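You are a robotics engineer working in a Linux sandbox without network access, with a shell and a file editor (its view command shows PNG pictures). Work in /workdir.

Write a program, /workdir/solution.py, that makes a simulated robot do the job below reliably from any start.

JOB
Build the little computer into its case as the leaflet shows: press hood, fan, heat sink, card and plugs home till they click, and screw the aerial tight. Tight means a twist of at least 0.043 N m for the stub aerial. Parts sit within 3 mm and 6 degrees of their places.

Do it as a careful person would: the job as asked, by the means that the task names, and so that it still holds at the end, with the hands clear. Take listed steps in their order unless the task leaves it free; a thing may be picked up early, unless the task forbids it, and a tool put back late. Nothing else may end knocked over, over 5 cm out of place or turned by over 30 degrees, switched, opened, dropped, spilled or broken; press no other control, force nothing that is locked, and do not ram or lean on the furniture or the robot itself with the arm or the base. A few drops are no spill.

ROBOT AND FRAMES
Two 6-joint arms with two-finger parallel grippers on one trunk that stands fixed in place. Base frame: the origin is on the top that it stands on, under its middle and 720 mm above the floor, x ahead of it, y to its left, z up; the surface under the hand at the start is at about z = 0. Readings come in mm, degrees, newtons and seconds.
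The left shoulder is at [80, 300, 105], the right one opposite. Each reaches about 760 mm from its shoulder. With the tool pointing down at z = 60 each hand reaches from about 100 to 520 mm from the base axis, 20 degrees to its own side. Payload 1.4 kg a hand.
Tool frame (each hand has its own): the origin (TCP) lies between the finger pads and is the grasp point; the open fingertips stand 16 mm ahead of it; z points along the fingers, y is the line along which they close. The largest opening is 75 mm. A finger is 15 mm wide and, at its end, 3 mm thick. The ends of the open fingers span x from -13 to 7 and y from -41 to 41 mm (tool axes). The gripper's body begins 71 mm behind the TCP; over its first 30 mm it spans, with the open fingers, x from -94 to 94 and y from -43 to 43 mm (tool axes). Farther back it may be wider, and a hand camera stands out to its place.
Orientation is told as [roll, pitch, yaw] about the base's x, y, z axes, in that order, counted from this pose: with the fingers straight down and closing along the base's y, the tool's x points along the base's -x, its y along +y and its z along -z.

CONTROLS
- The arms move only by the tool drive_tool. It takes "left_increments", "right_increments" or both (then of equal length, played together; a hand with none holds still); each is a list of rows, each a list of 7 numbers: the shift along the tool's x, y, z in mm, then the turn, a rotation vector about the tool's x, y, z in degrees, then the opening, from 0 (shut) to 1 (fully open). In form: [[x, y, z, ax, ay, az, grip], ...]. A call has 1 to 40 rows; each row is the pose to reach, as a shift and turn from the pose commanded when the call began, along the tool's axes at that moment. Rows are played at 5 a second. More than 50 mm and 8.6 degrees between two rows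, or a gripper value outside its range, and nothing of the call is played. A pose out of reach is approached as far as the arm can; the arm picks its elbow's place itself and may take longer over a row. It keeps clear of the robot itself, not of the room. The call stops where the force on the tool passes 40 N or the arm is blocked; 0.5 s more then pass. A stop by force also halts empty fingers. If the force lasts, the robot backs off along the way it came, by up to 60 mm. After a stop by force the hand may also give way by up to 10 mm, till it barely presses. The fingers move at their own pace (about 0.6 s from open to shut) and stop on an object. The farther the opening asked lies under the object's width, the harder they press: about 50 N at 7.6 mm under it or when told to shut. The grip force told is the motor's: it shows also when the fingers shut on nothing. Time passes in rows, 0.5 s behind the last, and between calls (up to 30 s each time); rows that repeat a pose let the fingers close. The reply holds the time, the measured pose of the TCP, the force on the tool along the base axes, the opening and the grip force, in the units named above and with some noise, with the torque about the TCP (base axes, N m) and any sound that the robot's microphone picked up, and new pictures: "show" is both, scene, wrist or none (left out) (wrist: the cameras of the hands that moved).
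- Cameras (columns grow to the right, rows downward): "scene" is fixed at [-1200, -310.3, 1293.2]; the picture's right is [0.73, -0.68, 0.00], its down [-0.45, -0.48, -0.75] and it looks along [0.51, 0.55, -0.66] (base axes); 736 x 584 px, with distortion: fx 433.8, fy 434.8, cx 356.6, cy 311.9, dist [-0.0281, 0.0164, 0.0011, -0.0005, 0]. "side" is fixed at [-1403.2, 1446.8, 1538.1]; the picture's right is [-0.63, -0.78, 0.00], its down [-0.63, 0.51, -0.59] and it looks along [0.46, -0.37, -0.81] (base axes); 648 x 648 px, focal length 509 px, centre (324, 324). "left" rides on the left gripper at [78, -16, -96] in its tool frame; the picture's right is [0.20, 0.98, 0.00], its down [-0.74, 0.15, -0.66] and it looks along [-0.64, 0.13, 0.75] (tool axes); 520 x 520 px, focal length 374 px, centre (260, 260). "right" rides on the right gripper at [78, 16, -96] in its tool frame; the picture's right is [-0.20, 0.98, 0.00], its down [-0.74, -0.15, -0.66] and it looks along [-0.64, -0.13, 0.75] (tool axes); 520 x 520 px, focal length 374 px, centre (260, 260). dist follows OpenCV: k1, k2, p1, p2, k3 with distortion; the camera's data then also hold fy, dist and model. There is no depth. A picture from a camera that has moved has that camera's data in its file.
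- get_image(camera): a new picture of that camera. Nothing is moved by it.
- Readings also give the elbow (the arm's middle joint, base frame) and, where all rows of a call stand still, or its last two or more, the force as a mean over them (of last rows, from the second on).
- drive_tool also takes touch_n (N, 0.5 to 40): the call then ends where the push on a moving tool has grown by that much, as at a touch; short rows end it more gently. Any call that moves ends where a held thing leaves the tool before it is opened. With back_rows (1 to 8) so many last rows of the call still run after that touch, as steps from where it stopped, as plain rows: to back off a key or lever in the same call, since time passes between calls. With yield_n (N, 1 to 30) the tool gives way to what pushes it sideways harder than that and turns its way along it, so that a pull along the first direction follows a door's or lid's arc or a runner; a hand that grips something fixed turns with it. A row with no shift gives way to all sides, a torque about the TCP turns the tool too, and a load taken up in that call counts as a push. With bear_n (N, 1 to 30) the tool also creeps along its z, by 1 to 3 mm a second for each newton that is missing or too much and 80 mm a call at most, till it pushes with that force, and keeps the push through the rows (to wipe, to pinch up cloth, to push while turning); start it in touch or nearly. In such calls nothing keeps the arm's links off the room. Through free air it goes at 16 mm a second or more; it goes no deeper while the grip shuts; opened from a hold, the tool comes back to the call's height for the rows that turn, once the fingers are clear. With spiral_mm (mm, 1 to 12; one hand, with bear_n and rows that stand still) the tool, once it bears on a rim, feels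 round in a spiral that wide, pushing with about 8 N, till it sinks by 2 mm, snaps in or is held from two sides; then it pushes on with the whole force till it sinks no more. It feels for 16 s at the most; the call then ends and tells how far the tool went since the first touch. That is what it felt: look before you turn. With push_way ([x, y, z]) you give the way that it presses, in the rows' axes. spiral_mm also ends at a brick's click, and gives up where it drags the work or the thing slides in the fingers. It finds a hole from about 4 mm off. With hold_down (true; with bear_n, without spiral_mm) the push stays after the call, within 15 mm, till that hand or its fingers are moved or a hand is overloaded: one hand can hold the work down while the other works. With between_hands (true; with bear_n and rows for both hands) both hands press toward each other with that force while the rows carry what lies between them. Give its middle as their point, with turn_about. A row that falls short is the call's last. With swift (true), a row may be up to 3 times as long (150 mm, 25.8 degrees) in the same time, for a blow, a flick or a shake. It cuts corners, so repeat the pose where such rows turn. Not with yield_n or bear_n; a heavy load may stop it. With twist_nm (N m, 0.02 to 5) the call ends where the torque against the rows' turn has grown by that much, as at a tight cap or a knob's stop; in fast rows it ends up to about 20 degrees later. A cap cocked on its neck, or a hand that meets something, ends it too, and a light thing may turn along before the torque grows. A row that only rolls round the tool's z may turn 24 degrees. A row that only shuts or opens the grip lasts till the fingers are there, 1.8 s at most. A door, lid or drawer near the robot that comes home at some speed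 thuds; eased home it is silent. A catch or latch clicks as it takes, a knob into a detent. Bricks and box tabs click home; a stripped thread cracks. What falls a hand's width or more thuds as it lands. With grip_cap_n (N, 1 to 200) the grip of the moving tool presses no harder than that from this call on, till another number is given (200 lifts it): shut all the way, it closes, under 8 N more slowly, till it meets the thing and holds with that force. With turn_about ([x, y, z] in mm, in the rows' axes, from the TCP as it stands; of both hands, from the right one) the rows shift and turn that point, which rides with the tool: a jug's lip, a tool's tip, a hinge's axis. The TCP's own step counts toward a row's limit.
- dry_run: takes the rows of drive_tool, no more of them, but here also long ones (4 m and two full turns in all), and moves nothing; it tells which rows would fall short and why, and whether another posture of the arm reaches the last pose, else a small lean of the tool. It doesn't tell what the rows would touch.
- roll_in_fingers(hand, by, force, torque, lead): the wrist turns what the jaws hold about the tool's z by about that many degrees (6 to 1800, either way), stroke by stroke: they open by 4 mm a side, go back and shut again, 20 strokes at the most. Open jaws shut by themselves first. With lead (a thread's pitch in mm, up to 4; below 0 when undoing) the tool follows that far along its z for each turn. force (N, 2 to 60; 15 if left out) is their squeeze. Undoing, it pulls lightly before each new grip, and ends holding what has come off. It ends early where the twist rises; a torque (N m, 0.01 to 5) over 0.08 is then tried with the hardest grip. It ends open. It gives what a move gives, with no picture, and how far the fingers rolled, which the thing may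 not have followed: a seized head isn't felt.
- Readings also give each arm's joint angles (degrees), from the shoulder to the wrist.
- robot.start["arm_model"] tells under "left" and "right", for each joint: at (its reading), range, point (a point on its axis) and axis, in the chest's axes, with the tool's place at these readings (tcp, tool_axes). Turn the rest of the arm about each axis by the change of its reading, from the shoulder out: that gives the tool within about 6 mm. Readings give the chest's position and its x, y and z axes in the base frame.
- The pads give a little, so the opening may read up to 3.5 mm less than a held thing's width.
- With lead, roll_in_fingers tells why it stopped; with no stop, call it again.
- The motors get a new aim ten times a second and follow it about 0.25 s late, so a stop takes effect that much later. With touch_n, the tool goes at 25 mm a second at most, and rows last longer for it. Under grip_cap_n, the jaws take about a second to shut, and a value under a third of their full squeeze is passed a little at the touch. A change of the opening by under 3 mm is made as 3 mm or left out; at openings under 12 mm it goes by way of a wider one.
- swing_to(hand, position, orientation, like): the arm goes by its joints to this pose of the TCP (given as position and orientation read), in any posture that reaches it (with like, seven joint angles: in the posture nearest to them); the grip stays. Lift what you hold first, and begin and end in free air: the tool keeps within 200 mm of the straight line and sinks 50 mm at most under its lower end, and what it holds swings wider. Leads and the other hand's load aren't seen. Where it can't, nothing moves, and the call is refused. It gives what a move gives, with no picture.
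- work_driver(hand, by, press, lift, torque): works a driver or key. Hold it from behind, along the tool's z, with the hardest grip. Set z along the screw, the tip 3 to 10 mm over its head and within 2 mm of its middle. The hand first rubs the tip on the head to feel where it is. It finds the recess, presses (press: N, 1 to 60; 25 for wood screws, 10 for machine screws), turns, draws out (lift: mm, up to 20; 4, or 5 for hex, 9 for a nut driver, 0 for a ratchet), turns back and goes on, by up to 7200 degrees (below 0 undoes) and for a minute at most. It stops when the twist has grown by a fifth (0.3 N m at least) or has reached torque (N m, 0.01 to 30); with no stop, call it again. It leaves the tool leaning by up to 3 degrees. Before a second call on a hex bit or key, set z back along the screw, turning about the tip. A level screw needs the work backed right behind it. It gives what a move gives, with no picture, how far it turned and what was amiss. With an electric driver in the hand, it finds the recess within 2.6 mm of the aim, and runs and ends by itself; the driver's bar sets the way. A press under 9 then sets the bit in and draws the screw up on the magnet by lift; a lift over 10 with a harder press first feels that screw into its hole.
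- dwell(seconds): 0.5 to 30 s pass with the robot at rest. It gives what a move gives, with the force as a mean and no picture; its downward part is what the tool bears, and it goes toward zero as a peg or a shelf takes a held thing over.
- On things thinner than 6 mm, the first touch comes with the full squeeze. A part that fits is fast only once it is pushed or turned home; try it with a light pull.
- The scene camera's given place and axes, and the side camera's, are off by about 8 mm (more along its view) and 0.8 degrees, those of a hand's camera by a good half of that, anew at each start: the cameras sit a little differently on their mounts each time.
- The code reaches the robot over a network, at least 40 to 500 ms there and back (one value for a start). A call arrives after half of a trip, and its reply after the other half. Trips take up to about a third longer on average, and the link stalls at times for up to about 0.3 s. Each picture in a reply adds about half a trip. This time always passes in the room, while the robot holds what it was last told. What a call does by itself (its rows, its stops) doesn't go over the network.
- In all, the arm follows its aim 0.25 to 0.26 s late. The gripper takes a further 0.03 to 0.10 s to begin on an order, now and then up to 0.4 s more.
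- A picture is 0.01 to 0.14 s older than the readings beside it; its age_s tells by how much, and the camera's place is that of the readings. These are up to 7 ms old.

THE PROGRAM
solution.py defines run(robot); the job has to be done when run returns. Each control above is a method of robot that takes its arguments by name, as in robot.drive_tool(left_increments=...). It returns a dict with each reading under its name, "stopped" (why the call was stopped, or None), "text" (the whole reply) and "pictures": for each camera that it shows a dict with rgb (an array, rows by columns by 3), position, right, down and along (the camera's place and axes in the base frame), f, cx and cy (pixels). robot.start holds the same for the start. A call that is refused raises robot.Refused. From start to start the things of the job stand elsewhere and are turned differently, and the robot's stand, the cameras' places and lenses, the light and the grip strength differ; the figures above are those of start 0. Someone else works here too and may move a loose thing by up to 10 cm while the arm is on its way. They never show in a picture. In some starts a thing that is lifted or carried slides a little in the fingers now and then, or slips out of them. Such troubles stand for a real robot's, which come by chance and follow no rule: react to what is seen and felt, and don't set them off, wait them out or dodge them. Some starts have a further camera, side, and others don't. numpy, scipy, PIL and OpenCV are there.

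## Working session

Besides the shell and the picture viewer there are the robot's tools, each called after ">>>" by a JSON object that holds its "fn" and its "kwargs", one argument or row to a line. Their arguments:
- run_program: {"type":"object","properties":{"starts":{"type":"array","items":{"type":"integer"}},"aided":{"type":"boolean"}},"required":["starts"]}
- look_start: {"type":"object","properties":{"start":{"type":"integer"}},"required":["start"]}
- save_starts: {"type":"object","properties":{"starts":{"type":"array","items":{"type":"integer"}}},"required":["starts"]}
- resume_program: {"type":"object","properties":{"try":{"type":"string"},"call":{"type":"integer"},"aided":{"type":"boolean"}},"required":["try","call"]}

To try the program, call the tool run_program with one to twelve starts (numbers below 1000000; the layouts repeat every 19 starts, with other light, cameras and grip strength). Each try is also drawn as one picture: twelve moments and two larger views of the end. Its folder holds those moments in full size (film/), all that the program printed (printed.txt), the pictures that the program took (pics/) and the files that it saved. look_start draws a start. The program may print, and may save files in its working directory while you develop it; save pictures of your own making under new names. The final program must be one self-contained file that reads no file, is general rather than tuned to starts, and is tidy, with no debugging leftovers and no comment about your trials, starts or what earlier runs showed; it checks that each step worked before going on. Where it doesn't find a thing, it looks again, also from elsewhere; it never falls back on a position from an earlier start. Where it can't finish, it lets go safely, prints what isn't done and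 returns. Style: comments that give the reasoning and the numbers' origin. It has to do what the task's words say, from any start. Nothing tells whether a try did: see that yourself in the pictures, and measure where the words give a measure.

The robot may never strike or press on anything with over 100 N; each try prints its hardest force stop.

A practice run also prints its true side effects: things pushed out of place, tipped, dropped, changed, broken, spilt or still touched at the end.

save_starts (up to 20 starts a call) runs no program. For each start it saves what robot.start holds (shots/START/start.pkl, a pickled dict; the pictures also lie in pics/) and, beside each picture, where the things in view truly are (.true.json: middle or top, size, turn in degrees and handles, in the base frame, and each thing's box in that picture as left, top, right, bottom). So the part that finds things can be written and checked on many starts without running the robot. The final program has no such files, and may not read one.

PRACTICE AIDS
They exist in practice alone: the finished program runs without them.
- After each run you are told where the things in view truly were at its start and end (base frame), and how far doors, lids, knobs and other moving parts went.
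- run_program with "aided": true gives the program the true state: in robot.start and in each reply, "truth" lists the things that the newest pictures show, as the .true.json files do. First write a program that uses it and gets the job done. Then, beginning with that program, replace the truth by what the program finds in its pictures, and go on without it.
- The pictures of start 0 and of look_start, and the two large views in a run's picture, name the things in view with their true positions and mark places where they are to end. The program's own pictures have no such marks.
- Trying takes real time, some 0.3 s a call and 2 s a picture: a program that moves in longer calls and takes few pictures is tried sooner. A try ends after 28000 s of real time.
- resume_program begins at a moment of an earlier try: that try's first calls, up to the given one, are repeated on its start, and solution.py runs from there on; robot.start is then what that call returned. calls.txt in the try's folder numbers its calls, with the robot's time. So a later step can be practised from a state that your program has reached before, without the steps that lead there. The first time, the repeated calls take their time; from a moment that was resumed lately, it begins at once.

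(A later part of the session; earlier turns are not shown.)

View /tmp/b.png

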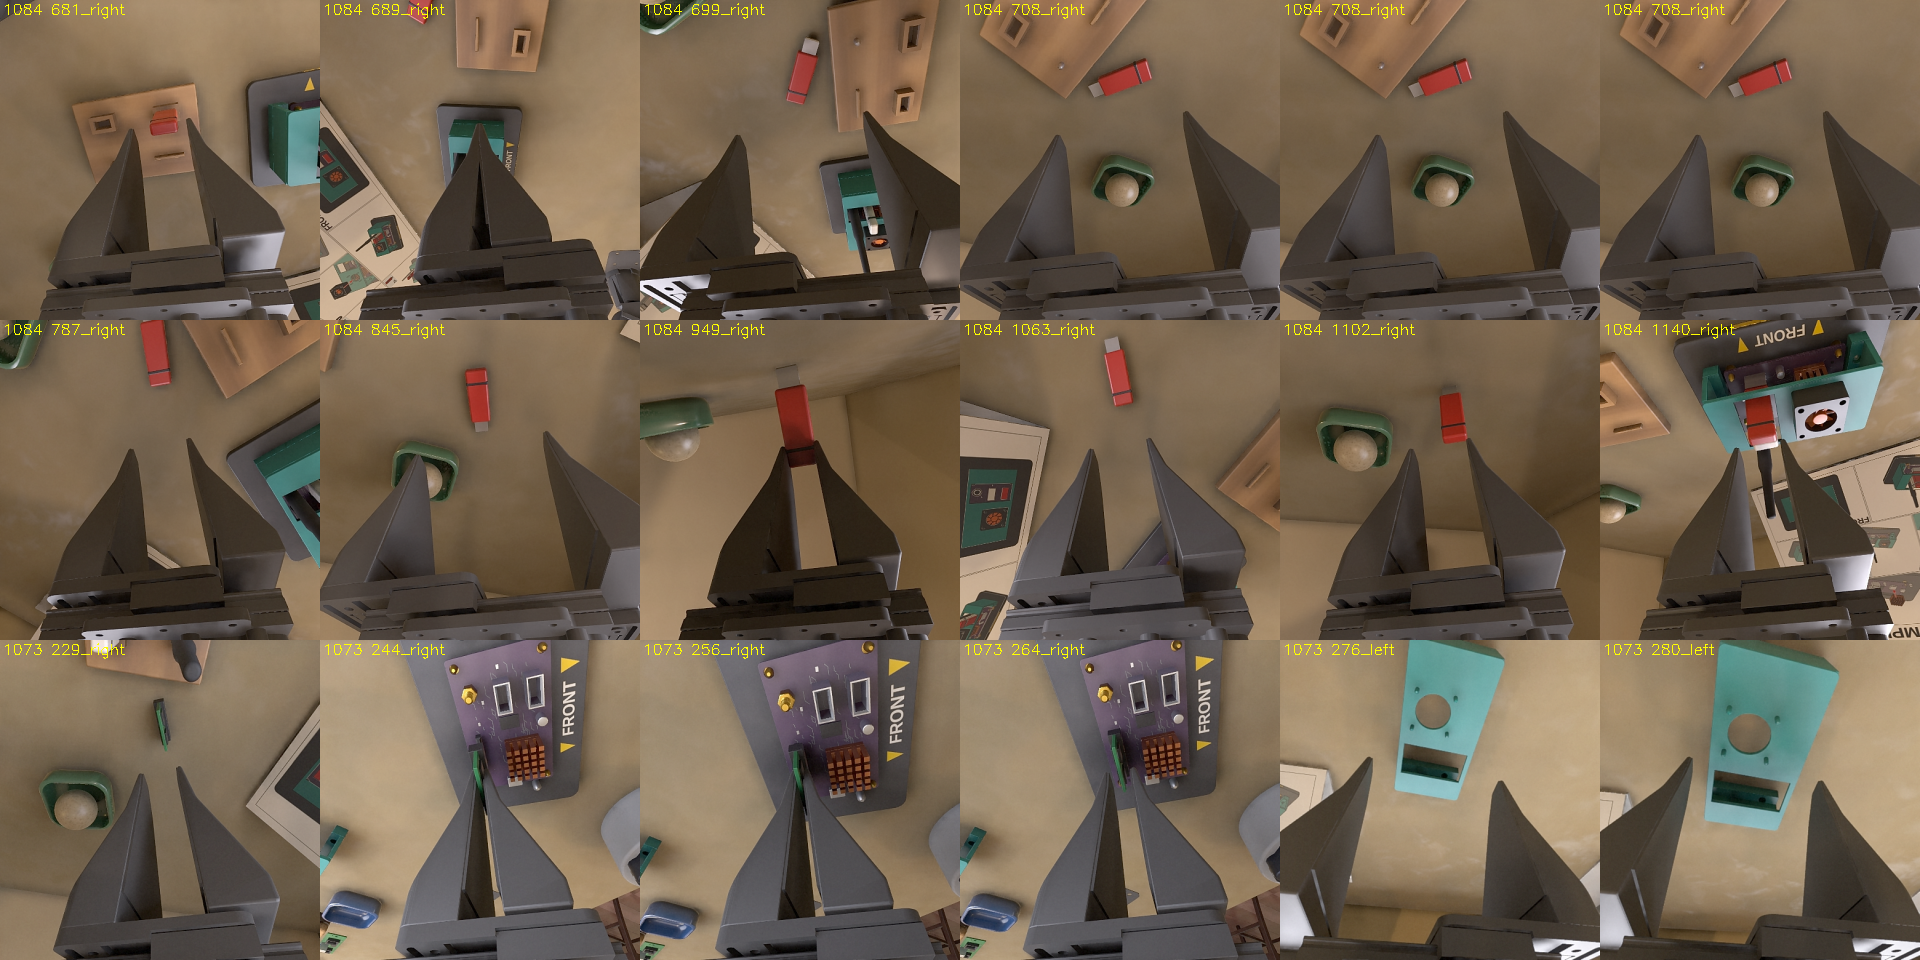

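View /tmp/c.png

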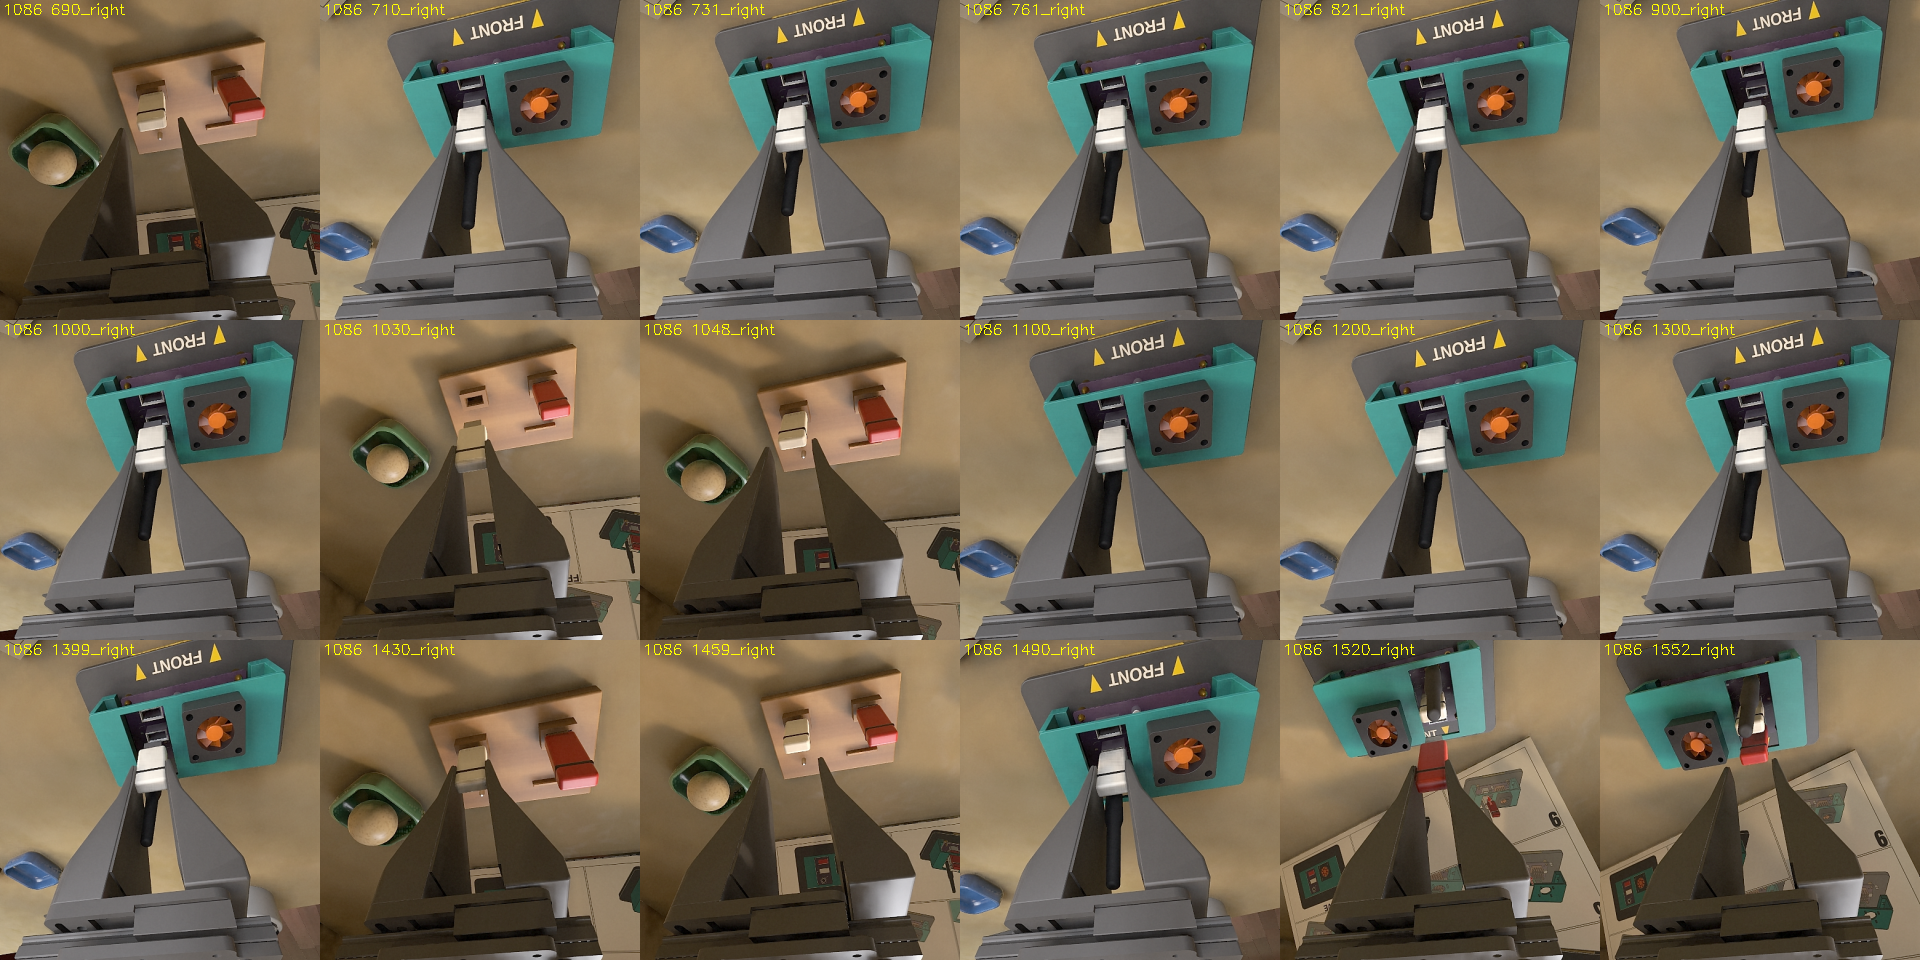

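```bash
cd /workdir; wc -l src/*; grep -n "^def \|^class \|    def " solution.py | awk -F: '{printf "%s:%s | ", $1,$2} END{print ""}' | sed 's/  */ /g' | cut -c1-9000
```

```text
   113 src/p0_head.py
   246 src/p1_shapes.py
   200 src/p2_vision.py
   326 src/p3_arm.py
   343 src/p4_cell.py
   185 src/p5_find.py
   190 src/p5z_seek.py
   256 src/p6_plan.py
   461 src/p7_job.py
  2320 total
20:class Trouble(Exception) | 24:class Slid(Trouble) | 28:class Missing(Trouble) | 32:class Lost(Trouble) | 39:def pose(shift=(0, 0, 0), turn=(0, 0, 0)) | 46:def frame(axes, origin) | 54:def flat(x=0.0, y=0.0, z=0.0, yaw=0.0) | 58:def about(point, turn) | 62:def inv(m) | 69:def step(d) | 73:def diff(a, b) | 79:def adjoint(m) | 87:def carry(m, points) | 91:def norm(v) | 95:def unit(v) | 99:def wrap(angle) | 103:def tilt_of(m) | 107:def raised(tool, rise, slant=False) | 122:def oblong(width, depth, radius=0.0) | 131:def circle(diameter, sides=16, turn=0.0) | 136:def level(outline, at, z) | 140:class Shape | 141: def __init__(self) | 144: def edge(self, start, end, face, other_face, weight=1.0) | 148: def hull(self, rings, foot=True, head=True, solid=True, edges=True, hollow=False, weight=1.0) | 166: def loft(self, at, levels, **how) | 169: def prism(self, at, outline, low, high, **how) | 172: def turned(self, at, profile, **how) | 175: def mark(self, at, outline, z, weight=1.0, up=1) | 181: def done(self, spacing=1.0) | 198: def heights(self, at) | 203: def resting(self, at) | 207: def settled(self, at) | 209: def tipped(turn) | 215: def hides(self, eye, points, grow=-0.08) | 230: def distance(self, points, most) | 239:def gap(a, at_a, b, at_b, most) | 250:def base_shape() | 262:def board_shape() | 278:def sink_shape() | 286:def card_shape() | 293:def hood_shape() | 307:def fan_shape()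 | 315:def aerial_shape() | 322:def plug_shape(height) | 330:def holder_shape() | 338:def hand_shape(opening) | 340: def section(z, side) | 365:class Lens | 366: def __init__(self, picture) | 370: def project(self, points) | 373: def inside(self, points, margin=3) | 377: def apart(self, shape, at, other_at) | 382: def sample(image, pixels, how=cv2.INTER_LINEAR) | 387:class Picture(Lens) | 390: def __init__(self, picture) | 398: def tint(self) | 408: def likeness(self, colour) | 415: def bare(self) | 424: def visible(self, shape, at, others) | 437: def lines(self, shape, at, k) | 444: def shown(self, shape, at, others) | 448: def match(self, pixels, normals, spread) | 464: def slopes(self, points, normals, at) | 469: def fit(self, shape, at, prior, cov, others, spreads=(3, 2, 1.4, 1, 1, 0.8)) | 490: def edge_maps(self) | 504: def slide(self, shape, at, cov, k, reach, samples=150) | 526: def search(self, shape, at, cov, others, keep=3) | 550:class Fit | 564:class Arm | 575: def __init__(self, robot, side) | 590: def chain(self, joints) | 601: def forward(self, joints) | 604: def guess(self, goal) | 610: def solve(self, goal, seed=None, margin=None) | 634: def slack(self, joints) | 638: def read(self, reply) | 649: def push(self) | 653: def aimed(self) | 657: def rows(self, poses) | 666: def passes(self, poses) | 674: def drive(self, poses, grip=None, **options) | 694: def steady(self) | 704: def between(self, start, end, stride, turn) | 715: def through(self, stops, stride=45, turn=8.2) | 720: def follow(self, way, exact=False, **options) | 734: def leading(self, way) | 741: def rates(self, joints, point) | 746: def load(self, joints, point, force) | 751: def swing(self, joints, point, drop) | 755: def landing(self, joints, point) | 769:class Belief | 775: def __init__(self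, arms) | 788: def renew(self, key, spread) | 795: def loosen(self, key, spread) | 799: def put(self, name, parent, local, spread) | 803: def attach(self, name, parent) | 810: def offsets(self, side, joints) | 815: def stand(self, side) | 818: def tool_at(self, side, joints) | 822: def joints_for(self, side, goal, seed=None, margin=None) | 831: def where(self, name) | 838: def slopes(self, name) | 850: def relative(self, a, b) | 855: def moved(self, side) | 865: def learn(self, eye, name, fit, floor) | 888:class Part | 935:class Cell | 946: def __init__(self, robot) | 956: def known(self) | 959: def picture(self, side) | 967: def hiders(self, side, but) | 974: def see_fingers(self, side, picture) | 982: def in_fingers(self, name, spread) | 986: def on_table(self, name, spread) | 992: def play_of(self, name) | 1005: def floor_of(self, name, at) | 1016: def escapes(self, name) | 1025: def see_wide(self, picture, name, at, cov, others, fit) | 1046: def see(self, side, picture, name) | 1069: def look(self, side, *names) | 1074: def obstacles(self, but=()) | 1079: def cells(self, points) | 1083: def intrusion(self, points) | 1087: def is_free(self, side, way, floor, wary) | 1104: def is_open(self, side, stops) | 1109: def climb(self, side, joints, height, slant=False) | 1121: def leg(self, side, joints, height) | 1130: def route(self, side, end) | 1154: def play(self, side, stops, last=(), **options) | 1160: def reach(self, side, goal, lean=2.0, margin=1) | 1174: def above(self, side, goal, rise, slant) | 1178: def travel(self, side, joints, **options) | 1181: def park(self, side) | 1185: def foot(self, side) | 1189: def land(self, side, joints, slant=False, **options) | 1199: def rows_through(self, side, poses) | 1207: def line_to(self, side, goal, stride) | 1213: def glide(self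, side, goal, stride=8, **options) | 1218: def bear(self, side, rows, **options) | 1243:def dots(xs, ys) | 1247:def rim(width, depth) | 1264:class Finder(Cell) | 1276: def __init__(self, robot) | 1280: def hosts(self, name) | 1285: def root(self, name) | 1288: def match_pattern(self, side, picture, name) | 1308: def sight(self, side, picture, name) | 1339: def stand_on_table(self, name, at, doubt) | 1347: def wanted(self) | 1352: def span(self, beyond) | 1357: def sweep(self, side, postures) | 1369: def survey(self) | 1382: def map_clutter(self, views) | 1410:class Search | 1413: def __init__(self, picture, eye, part, others) | 1417: def hidden(self, points, things) | 1420: def weight(self, at, pixels) | 1430: def evidence(self, fit) | 1433: def rate(self, at, reach) | 1438: def patches(self) | 1451: def lying(self) | 1458: def leaders(self, rated, count) | 1466: def best(self) | 1479: def near(self, at, shift, turn) | 1486:class Seeker(Finder) | 1489: def __init__(self, robot) | 1493: def middle_of(self, name) | 1496: def lay(self, name, at) | 1509: def fall(self, name) | 1514: def lose(self, name, why=None) | 1523: def peer(self, point, turn) | 1540: def examine(self, name, point, turn) | 1558: def seek(self, name, turn) | 1578: def locate(self, name) | 1597:class Hold | 1604: def lean(self) | 1608: def hand(self, spare=0) | 1613:class Plan | 1620:class Planner(Seeker) | 1629: def __init__(self, robot) | 1635: def holds(self, part) | 1644: def rescues(self, part, at) | 1655: def present_hold(self) | 1658: def blame(self, hold) | 1663: def ease(self, part, hold, at, rise, spare, enough=6.0) | 1680: def hidden(self, part, hold, at) | 1685: def is_loose(self, part) | 1688: def clearing(self, part, hold, at) | 1692: def gets_there(self, hold, at, rise, slant, sway) | 1697: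 def passes(stops, way=()) | 1709: def takes(self, part) | 1718: def seatings(self, part, takes) | 1729: def rest_for(self, part, hold) | 1743: def free_spots(self, part, rest) | 1756: def relays(self, part, firsts, seconds, rest) | 1773: def best_plan(self, part, sway) | 1780: def can_take(hold) | 1783: def can_put(plan, room=sway) | 1786: def first(count, items, test) | 1813: def choose(self, part) | 1825: def choose_drag(self, part) | 1831: def room(shift) | 1851:class Job(Planner) | 1856: def __init__(self, robot) | 1861: def seat_of(self, plan) | 1864: def over(self, side, goal, rise, slant=False, **options) | 1868: def behold(self, side, name) | 1876: def straddle(self, part, hold) | 1908: def check_grip(self, side) | 1914: def check_hold(self, plan) | 1919: def pick(self, part, hold) | 1938: def drag(self, part) | 1953: def stir(self, name, spread) | 1959: def offset(self, part, plan) | 1971: def line_up(self, part, plan, aside) | 2002: def touched(self, plan) | 2007: def dip(self, plan, drop) | 2015: def lower(self, plan, height) | 2023: def press(self, plan) | 2036: def relax(self, side) | 2043: def insert(self, part, plan) | 2076: def withdraw(self, side, name) | 2081: def release(self, side, host) | 2089: def settle(self, part, plan) | 2103: def stand(self, part, plan) | 2119: def set_down(self, part, plan) | 2129: def put_back(self) | 2136: def round_aerial(self, side, yaw) | 2140: def stroke_room(self) | 2153: def stroke(self, side, grasps, squeeze) | 2171: def screw(self) | 2193: def begin(self) | 2200: def advance(self, part) | 2230: def recover(self) | 2249: def install(self, part) | 2264: def finish(self) | 2273:def run(robot) | 
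```

```bash
cd /workdir; sed -n '640,720p' runs/052_start1086/calls.txt | cut -c1-150 | paste - - - - ; cat dev/build.py
```

```text
640 653.0 s dry_run	641 653.1 s dry_run	642 654.7 s drive_tool	643 655.1 s dry_run
644 655.2 s dry_run	645 657.1 s drive_tool	646 657.5 s dry_run	647 659.1 s drive_tool
648 660.6 s drive_tool	649 660.9 s dry_run	650 662.8 s drive_tool	651 663.1 s dry_run
652 663.3 s dry_run	653 670.1 s drive_tool	654 670.7 s dry_run	655 670.8 s dry_run
656 672.6 s drive_tool	657 673.1 s dry_run	658 673.2 s dry_run	659 675.1 s drive_tool
660 675.6 s dry_run	661 675.7 s dry_run	662 677.6 s drive_tool	663 678.1 s dry_run
664 679.9 s drive_tool	665 680.3 s dry_run	666 682.1 s drive_tool	667 682.3 s dry_run
668 684.1 s drive_tool	669 684.3 s dry_run	670 686.1 s drive_tool	671 686.2 s dry_run
672 688.0 s drive_tool	673 688.2 s dry_run	674 689.6 s drive_tool	675 690.1 s dry_run
676 691.7 s drive_tool	677 692.3 s dry_run	678 692.4 s dry_run	679 694.2 s drive_tool
680 694.7 s dry_run	681 694.9 s dry_run	682 696.7 s drive_tool	683 697.2 s dry_run
684 697.4 s dry_run	685 699.2 s drive_tool	686 699.7 s dry_run	687 701.7 s drive_tool
688 702.3 s dry_run	689 704.1 s drive_tool	690 704.3 s dry_run	691 706.1 s drive_tool
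692 706.2 s dry_run	693 708.0 s drive_tool	694 708.3 s dry_run	695 710.1 s drive_tool
696 710.2 s dry_run	697 711.6 s drive_tool	698 712.2 s dry_run	699 713.9 s drive_tool
700 714.4 s dry_run	701 714.5 s dry_run	702 716.4 s drive_tool	703 716.9 s dry_run
704 717.0 s dry_run	705 718.9 s drive_tool	706 719.4 s dry_run	707 719.5 s dry_run
708 721.4 s drive_tool	709 721.9 s dry_run	710 722.0 s dry_run	711 723.9 s drive_tool
712 724.4 s dry_run	713 724.5 s dry_run	714 726.3 s drive_tool	715 726.9 s dry_run
716 727.0 s dry_run	717 728.8 s drive_tool	718 729.5 s dry_run	719 729.6 s dry_run
720 731.4 s drive_tool			
"""python build.py [dev|final]"""
import glob,sys
src=''.join(open(f).read() for f in sorted(glob.glob('/workdir/src/p*.py')))
open('/workdir/dev/main.py','w').write(src)
mode=sys.argv[1] if len(sys.argv)>1 else ''
if mode=='final':
    open('/workdir/solution.py','w').write(''.join(l for l in src.splitlines(True) if not l.rstrip().endswith('#D')))
if mode=='dev':
    open('/workdir/solution.py','w').write("import sys; sys.path.insert(0,'/workdir/dev')\nfrom hooks import dev_run as run\n")
```

```bash
cd /workdir; sed -n '1851,2285p' solution.py
```

```text
class Job(Planner):
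    # Where to aim in turn, in the tool's x and y, if a part that looks lined up does not go in.
    # Its place in the fingers is least sure along x, toward the camera.
    ASIDES = ((0, 0), (0, 0), (1, 0), (-1, 0), (0, 0.9), (0, -0.9), (1.9, 0), (-1.9, 0), (1, 1), (-1, -1), (1, -1), (-1, 1))

    def __init__(self, robot):
        super().__init__(robot)
        self.origin = None  # what the held part was taken from, and its pose there
        self.tight = False

    def seat_of(self, plan):
        return self.belief.where(plan.host) @ plan.seat

    def over(self, side, goal, rise, slant=False, **options):
        self.park(OTHER[side])
        self.travel(side, self.above(side, goal, rise, slant), show="wrist", **options)

    def behold(self, side, name):
        """Measures a part and what it stands on; one of the two must be seen."""
        names = self.hosts(name) + [name]
        if not any(self.look(side, *names)):
            raise self.lose(name)

    # --- Taking a part.

    def straddle(self, part, hold):
        """Brings the open fingers down on both sides of the part; or, for a hold of no width, shut ones onto it."""
        side, belief = hold.side, self.belief
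        # The fingers line up just over the part's top, where a landing's swing touches nothing.
        rise, slant, hindered = self.clearing(part, hold, belief.where(part.name)), self.is_loose(part), 0
        self.over(side, belief.where(part.name) @ hold.grasp, rise, slant, grip=hold.width and (hold.width + self.SPARE) / WIDEST)
        for i in range(10):
            self.behold(side, part.name)
            hover = self.reach(side, raised(belief.where(part.name) @ hold.grasp, rise, slant), lean=25, margin=5)
            error = diff(belief.tool_at(side, hover), belief.where(side))
            if norm(error[:2]) > 1.8 + 0.2 * i or abs(error[2]) > 3 + 0.2 * i or norm(error[3:]) > 1.8 + 0.2 * i:
                self.land(side, hover, slant, show="wrist")
                continue
            for j in range(3):
                self.glide(side, belief.where(part.name) @ hold.grasp, show="wrist")
                self.behold(side, part.name)
                error = diff(belief.where(part.name) @ hold.grasp, belief.where(side))
                if part.name in self.fallen:  # the fingertips go right down to the table, and may meet it 3 mm early
                    upward = (belief.where(part.name) @ hold.grasp)[2, :3]
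                    error[:3] -= upward * np.clip(upward @ error[:3], 0, 3)
                if norm(error[:2]) < 2.6 + 0.4 * j + 0.1 * i and abs(error[2]) < 2.5 + 0.6 * j and norm(error[3:]) < 4:
                    return
                if norm(error[:3]) > (5 if j else 8) or abs(error[1]) > 5:  # the hand stands on something
                    hindered += 1
                    break
            self.withdraw(side, part.name)
            if hindered > 1:
                break
        if part.name in self.fallen:  # it may not lie as it seemed to
            self.merits[part.name] = 0.0
        raise Trouble(f"the fingers do not get round the {part.name}")

    def check_grip(self, side):
        """The pads give, so the opening reads up to 3.5 mm less than the part's width."""
        opening = self.arms[side].opening
        if not self.hold.width - 4.2 < opening < self.hold.width + 3.5:
            raise Trouble(f"the fingers stand {opening} mm apart, for a part of {self.hold.width}")

    def check_hold(self, plan):
        self.check_grip(plan.hold.side)
        if norm(diff(plan.hold.grasp, self.present_hold().grasp)[3:]) > 8:
            raise Slid(f"the {self.held[plan.hold.side]} has turned in the fingers")

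    def pick(self, part, hold):
        side, arm, belief = hold.side, self.arms[hold.side], self.belief
        self.hold = hold
        self.straddle(part, hold)
        self.origin = belief.parent[part.name], belief.local[part.name]
        arm.drive([arm.aim] * 2, grip=0, grip_cap_n=200, show="wrist")
        if arm.opening < 1 and self.look(side, part.name) == [False]:
            self.fall(part.name)
        self.check_grip(side)
        belief.attach(part.name, side)
        self.held[side] = part.name
        self.fallen.pop(part.name, None)
        self.stir(part.name, self.CLOSING)
        self.look(side, part.name)
        self.glide(side, raised(belief.where(side), 25, self.origin[0] == "table"), show="wrist")
        self.check_grip(side)
        self.stir(part.name, self.LOADED)
        self.look(side, part.name)

    def drag(self, part):
        """Draws a part out of a spot where no hand can take it, pressing on it with the shut
        fingers' rubber. Tells whether there was a way to."""
        self.hold, shift = self.choose_drag(part) or (None, None)
        if not self.hold:
            return False
        side, arm = self.hold.side, self.arms[self.hold.side]
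        self.straddle(part, self.hold)
        rows = [arm.joints] * 3 + self.line_to(side, pose(shift) @ self.belief.where(side), 5)
        self.bear(side, [row + arm.load(row, TIPS, 8) for row in rows])
        self.belief.local[part.name], self.failed = pose(shift) @ self.belief.local[part.name], []
        self.relax(side)
        self.withdraw(side, part.name)
        return True

    def stir(self, name, spread):
        self.belief.loosen(name, self.in_fingers(name, spread))
        self.stirred.add(name)

    # --- Putting it in.

    def offset(self, part, plan):
        """Looks how far the part is from its seat, in the seat's axes; also tells whether both were seen."""
        side, root = plan.hold.side, self.root(plan.host)
        around = [name for name in ("hood", root, "board") if name == root or root == "base" and name in self.seated]
        self.check_grip(side)
        *place, load = self.look(side, *around, part.name)
        if False in place and True not in place:
            raise self.lose(root)
        self.check_hold(plan)
        error = diff(self.seat_of(plan), self.belief.where(part.name))
        return error, any(place) and load is not False

    def line_up(self, part, plan, aside):
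        """Brings the held part to hang where the shoulder alone will swing it onto its place, and
        returns its height. Each landing scatters by about 0.6 mm, so it is repeated until one is good."""
        side, arm, belief = plan.hold.side, self.arms[plan.hold.side], self.belief
        hover, low, unseen = part.lead + self.HOVER, False, 0
        for i in range(16):
            (error, seen), local = self.offset(part, plan), belief.local[part.name]
            goal = flat(*belief.where(side)[:2, :2] @ aside) @ self.seat_of(plan) @ flat(z=part.lead)
            passing = flat(*belief.where(plan.host)[:2, :2] @ part.inward) @ goal
            miss = diff(goal, belief.tool_at(side, arm.swing(arm.joints, local[:3, 3], error[2] - part.lead)) @ local)
            if part.turns == ROUND:
                miss[5] = 0
            if seen and norm(miss[:2]) < part.play + 0.04 * i and abs(error[2] - hover) < 3 and norm(miss[3:]) < 1.2 + 0.08 * i:
                return error[2]
            unseen += not seen
            if unseen > 3:
                raise Trouble(f"the {part.name} and its place are not both in view")
            # The first landing at a new place may be 5 mm off, so it keeps clear of everything;
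            # a part that has come to rest on something, or is not seen, goes back up there.
            if low:
                ready = error[2] < hover + 3.5 and arm.push() < 6
            else:
                ready = error[2] < part.clear + 6 and norm(diff(passing, belief.where(part.name))[:2]) < 2.5 + 0.15 * i
            if seen and ready:
                joints = arm.swing(self.reach(side, (goal if low else passing) @ inv(local), 3, 3), local[:3, 3], -self.HOVER)
            else:
                joints = self.reach(side, flat(z=part.clear - part.lead) @ passing @ inv(local), 8, 4)
            low = seen and ready
            self.land(side, joints, show="wrist")
        raise Trouble(f"the {part.name} does not come to hang over its place")

    def touched(self, plan):
        """A touch may shift the base or the holder on the table."""
        if plan.host != "table":
            self.belief.loosen(self.root(plan.host), (0.3, 0.3, 0.02, 0.02, 0.02, 0.2))

    def dip(self, plan, drop):
        """Lowers the held part by the shoulder alone: several joints would not keep in step. Where
        it meets something, each mm that is left over presses with about 0.7 N."""
        side, arm = plan.hold.side, self.arms[plan.hold.side]
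        rows = [arm.swing(arm.aimed(), self.foot(side), d) for d in np.linspace(0, drop, int(drop / 3) + 2)[1:]]
        self.bear(side, rows + rows[-1:] * 2, show="wrist")
        self.touched(plan)

    def lower(self, plan, height):
        """Sinks the held part to this height over its seat at 20 mm a second, and lets it bear with about 4 N."""
        side, arm = plan.hold.side, self.arms[plan.hold.side]
        local = self.belief.local[self.held[side]]
        rows = self.line_to(side, flat(z=height - 1) @ self.seat_of(plan) @ inv(local), 4)
        self.bear(side, rows + [rows[-1] + arm.load(rows[-1], local[:3, 3], 3)] * 3, show="wrist")
        self.touched(plan)

    def press(self, plan):
        """Presses the held part straight down, harder and harder, until something clicks.
        Push fits need up to 24 N; the gears' give costs a tenth of what is asked."""
        side, arm = plan.hold.side, self.arms[plan.hold.side]
        clicks, start = arm.clicks, arm.joints
        for low, high in ((4, 20), (20, 27), (27, 34)):
            loads = [arm.load(start, self.foot(side), force) for force in (*np.linspace(low, high, 5)[1:], high, high)]
            self.bear(side, [start + load + arm.LAG * np.clip(load, -1, 1) for load in loads])
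            if arm.clicks > clicks or arm.reply["stopped"]:
                break
        self.touched(plan)
        self.stir(self.held[side], self.LOADED)

    def relax(self, side):
        """Takes the push off, or the hand would plunge when it lets go."""
        for _ in range(3):
            self.bear(side, [self.arms[side].joints] * 2, show="wrist")
            if self.arms[side].push() < 6:
                break

    def insert(self, part, plan):
        """Puts the held part on its pins, socket or stud, and presses it till it clicks."""
        side, arm, belief = plan.hold.side, self.arms[plan.hold.side], self.belief
        snaps, rest = (part.clicks, part.rest) if plan.host == part.host else (False, 0)
        self.check_hold(plan)
        self.over(side, self.seat_of(plan) @ self.present_hold().grasp, part.clear)
        clicks = arm.clicks
        # Seen from low down, a slim upright part measures up to 1.3 mm further from the camera than it is.
        eye = carry(plan.hold.grasp, belief.local[side + " eye"][:3, 3])
        bias = np.interp(np.degrees(np.arctan2(eye[2], norm(eye[:2]))), (45, 66), (1.3, 0)) * (part.name in IN_HOLDER)
        for aside in np.array(self.ASIDES) - (bias, 0):
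            self.stir(part.name, self.LOADED)
            height = self.line_up(part, plan, aside)
            self.dip(plan, height - part.lead + 6)
            error, _ = self.offset(part, plan)
            if error[2] < part.caught and norm(error[:2]) < 4:
                if part.lead > 6 and error[2] > rest + 1.5:
                    self.lower(plan, rest)
                if snaps and arm.clicks == clicks:
                    self.press(plan)
                self.relax(side)
                if snaps and arm.clicks > clicks:
                    return
                # A click may go unheard: a part that has borne the hardest push is home
                # if it is seen far lower than it would stand beside its pins or socket.
                error, seen = self.offset(part, plan)
                if (seen and error[2] < part.lead / 4) if snaps else error[2] < rest + 3:
                    return
            self.glide(side, flat(z=part.clear - error[2]) @ belief.where(side), show="wrist")
        raise Trouble(f"the {part.name} does not go in")

    # --- Letting go.

    def withdraw(self, side, name):
        """Draws the open fingers up clear of the part."""
        tool, top = self.belief.where(side), PARTS[name].shape.heights(self.belief.where(name))[1]
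        self.glide(side, raised(tool, top + 15 - carry(tool, TIPS)[2], self.is_loose(PARTS[name])), show="wrist")

    def release(self, side, host):
        arm, belief, name = self.arms[side], self.belief, self.held[side]
        belief.attach(name, host)
        belief.loosen(name, self.play_of(name) / 4)
        self.held[side] = None
        arm.drive([arm.aim] * 2, grip=(self.hold.width + 7) / WIDEST)
        self.withdraw(side, name)

    def settle(self, part, plan):
        """Lets go of a part that is home. One that has clicked is fast; the others must be seen to stay."""
        side, home = plan.hold.side, plan.seat @ flat(z=part.rest)
        self.seated.append(part.name)
        self.release(side, part.host)
        seen = self.look(side, *self.hosts(part.name), part.name)[-1]
        error = diff(home, self.belief.local[part.name])
        if not part.clicks and (seen is False or max(norm(error[:2]), error[2]) > 3 or norm(error[3:5 if part.turns == ROUND else 6]) > 6):
            self.seated.remove(part.name)
            if seen is False:
                self.fall(part.name)
            raise Trouble(f"the {part.name} has not stayed in its place")
        self.belief.put(part.name, part.host, home, (0.3, 0.3, 0.2, 0.3, 0.3, 0.4))

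    def stand(self, part, plan):
        """Brings the held part down on the table."""
        side, belief = plan.hold.side, self.belief
        self.check_hold(plan)
        self.over(side, plan.seat @ self.present_hold().grasp, 25)
        for height in (25, 14):
            self.look(side, part.name)
            self.check_hold(plan)
            self.land(side, self.reach(side, flat(z=height) @ plan.seat @ self.present_hold().grasp), show="wrist")
        # With nothing else in view the table's height is in doubt by some mm, so the part is felt down.
        for depth in (2, 6, 10):
            self.lower(plan, -depth)
            if belief.where(part.name)[2, 3] > plan.seat[2, 3] - depth:
                break
        self.relax(side)

    def set_down(self, part, plan):
        """Leaves the held part on the table, or back in the holder."""
        (self.stand if plan.host == "table" else self.insert)(part, plan)
        self.release(plan.hold.side, plan.host)
        if plan.host == "table" and tilt_of(plan.seat) > 4:
            self.fall(part.name)
        elif plan.host == "table":
            self.stand_on_table(part.name, self.belief.where(part.name), 5)
            self.merits[part.name] = self.FOUND

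    def put_back(self):
        """Leaves whatever is held where it was taken from."""
        for name in filter(None, self.held.values()):
            self.set_down(PARTS[name], Plan(0, self.present_hold(), *self.origin))

    # --- The aerial.

    def round_aerial(self, side, yaw):
        """A hold 2 mm further from the fingers' straight edge than usual: once tight, the aerial tends to roll off it."""
        return Hold(side, flat(0, 0, PARTS["aerial"].holds[0][2] + 2, yaw) @ DOWN @ pose((2, 0, 0) - TIPS), 10.8)

    def stroke_room(self):
        """The hand, and the yaws from and to which it can best turn round the aerial: up to 160 degrees."""
        at, options = self.belief.where("aerial"), []
        for side in self.arms:
            eases = [self.ease(PARTS["aerial"], self.round_aerial(side, yaw), at, 0, self.SPARE, self.EASY) for yaw in range(0, 360, 20)] * 2
            for first, count in itertools.product(range(18), range(2, 9)):
                least = min(eases[first:first + count + 1])
                if least > -np.inf:
                    options.append((count + least / 4, side, 20 * (first + count), 20 * first))
        if not options:
            raise Trouble("no hand can turn round the aerial")
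        return max(options)[1:]

    def stroke(self, side, grasps, squeeze):
        """One stroke clockwise with a light push, and back with open fingers. Returns the twist at
        its end, or None if the fingers have come off; with no squeeze, that is the wrist's own friction."""
        arm, belief = self.arms[side], self.belief
        poses = [belief.where("aerial") @ grasp for grasp in grasps]
        if squeeze:
            arm.drive([arm.aim] * 2, grip=0, grip_cap_n=squeeze)
            self.check_grip(side)
        whole = self.bear(side, [row + arm.load(row, TIPS, 3 * bool(squeeze)) for row in self.rows_through(side, poses[1:])])
        twist = arm.reply[side + "_wrist_torque"][2] if whole and arm.opening > self.hold.width - 2.5 else None
        self.bear(side, [arm.joints])
        arm.drive([arm.aim] * 2, grip=(self.hold.width + 11) / WIDEST)
        rows = self.rows_through(side, poses[-2::-1])
        self.play(side, rows, rows[-1:] * 3, show="wrist")
        belief.loosen("aerial", (0.1, 0.1, 0.4, 0.3, 0.3, 0))
        self.look(side, "base", "hood", "aerial")
        return twist

    def screw(self):
        """Turns the aerial down stroke by stroke; its thread has three turns. The fingers limit the
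        twist: squeezing with about 24 N they slip on it at some 0.12 N m, far under what strips it."""
        side, start, end = self.stroke_room()
        grasps = [self.round_aerial(side, yaw).grasp for yaw in np.linspace(start, end, int(np.ceil((start - end) / 7)) + 1)]
        self.hold = self.round_aerial(side, start)
        self.straddle(PARTS["aerial"], self.hold)
        # The wrist's friction is 0.035 N m as a rule, and each reading scatters by 0.015. So two of
        # the last three strokes must show well over the 0.043 that is asked.
        friction, twists = max(self.stroke(side, grasps, 0) or 0, 0.035), []
        for turned in range(0, 8 * 360, start - end):
            twist = self.stroke(side, grasps, 20 if turned < 6 * 360 else 40)
            twists += [] if twist is None else [twist - friction]
            if len(twists) > 1 and min(twists[-1], max(twists[-3:-1])) > 0.075:
                self.tight = True
                break
        self.withdraw(side, "aerial")
        if not self.tight:
            raise Trouble("the aerial does not get tight")

    # --- From the first look to the last.

    def begin(self):
        for side in self.arms:
            self.see_fingers(side, self.picture(side))
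        for side in self.arms:
            self.play(side, [self.PARKED])
        self.survey()

    def advance(self, part):
        """Brings one part from wherever it is into its place."""
        for _ in range(6):
            self.locate(part.name)
            if part.name in self.seated:
                break
            plan = self.choose(part)
            if not plan and part.name in self.held.values():
                self.put_back()
                continue
            # It is stuck if there is no hold even after a second search, or if hold after hold has
            # gone wrong; but then a card that stands is left so, for dragging would topple it.
            tippy = part.name == "card" and part.name not in self.fallen
            stuck = len(self.failed) in (5, 8) and not tippy if plan else part.name in self.missed
            if stuck and self.is_loose(part) and self.drag(part) or not plan:
                raise self.lose(part.name, f"no hand could take the {part.name} where it lay")
            if part.name not in self.held.values():
                self.pick(part, plan.hold)
            if plan.host == "table":
                self.shunned.append(plan.seat[:2, 3])  # and so it stays, if trouble comes between
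                self.set_down(part, plan)
                self.shunned.pop()
            else:
                self.insert(part, plan)
                self.settle(part, plan)
        if part.name not in self.seated:
            raise Trouble(f"the {part.name} finds no place to be taken from")
        if part.name == "aerial":
            self.screw()

    def recover(self):
        """Gets the hands out of trouble, and up into free air. Where the robot itself is in the way
        of that, they back out along the fingers, or else the next route will lead round it."""
        for side, arm in self.arms.items():
            name = self.held[side]
            arm.steady()
            if name:
                arm.drive([arm.aim] * 3)  # fingers that have lost their part take a moment to shut
                if arm.opening < self.hold.width - 4.2:
                    self.held[side] = None
                    self.fall(name)
            elif self.hold and self.hold.side == side and arm.grip < 0.01 < arm.opening - 1:
                arm.drive([arm.aim] * 2, grip=(self.hold.width + self.SPARE) / WIDEST)
            if self.belief.where(side)[2, 3] < 135:
                ways = [self.leg(side, arm.joints, 140)] + [self.climb(side, arm.joints, height, slant=True) for height in (140, 100)]
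                way = next((way for way in ways if self.is_open(side, way)), None)
                if way:
                    self.play(side, way)

    def install(self, part):
        self.hold, self.failed, self.shunned = None, [], []
        for attempt in range(12):
            try:
                if attempt:
                    self.recover()
                return self.advance(part)
            except Lost:
                raise
            except Trouble as trouble:
                print(f"Trouble with the {part.name}: {trouble}.")
                if self.hold and not isinstance(trouble, (Missing, Slid)):
                    self.failed.append(self.hold)
        raise Trouble(f"the {part.name} has failed twelve times")

    def finish(self):
        """Leaves the hands empty and clear, as far as that can be done safely."""
        for action in (self.recover, self.put_back, lambda: self.park("left"), lambda: self.park("right")):
            try:
                action()
            except Trouble as trouble:
                print(f"While clearing the hands: {trouble}.")


def run(robot):
    job = Job(robot)
    parts = [part for part in PARTS.values() if part.host]
    try:
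        job.begin()
        for part in parts:
            job.install(part)
    except Trouble as trouble:
        print(f"Giving up: {trouble}.")
    job.finish()
    undone = [f"the {part.name} is not in its place" for part in parts if part.name not in job.seated]
    undone += [] if job.tight else ["the aerial is not tight"]
    print("Not done: " + "; ".join(undone) + "." if undone else "Done: all parts are in, and the aerial is tight.")
```

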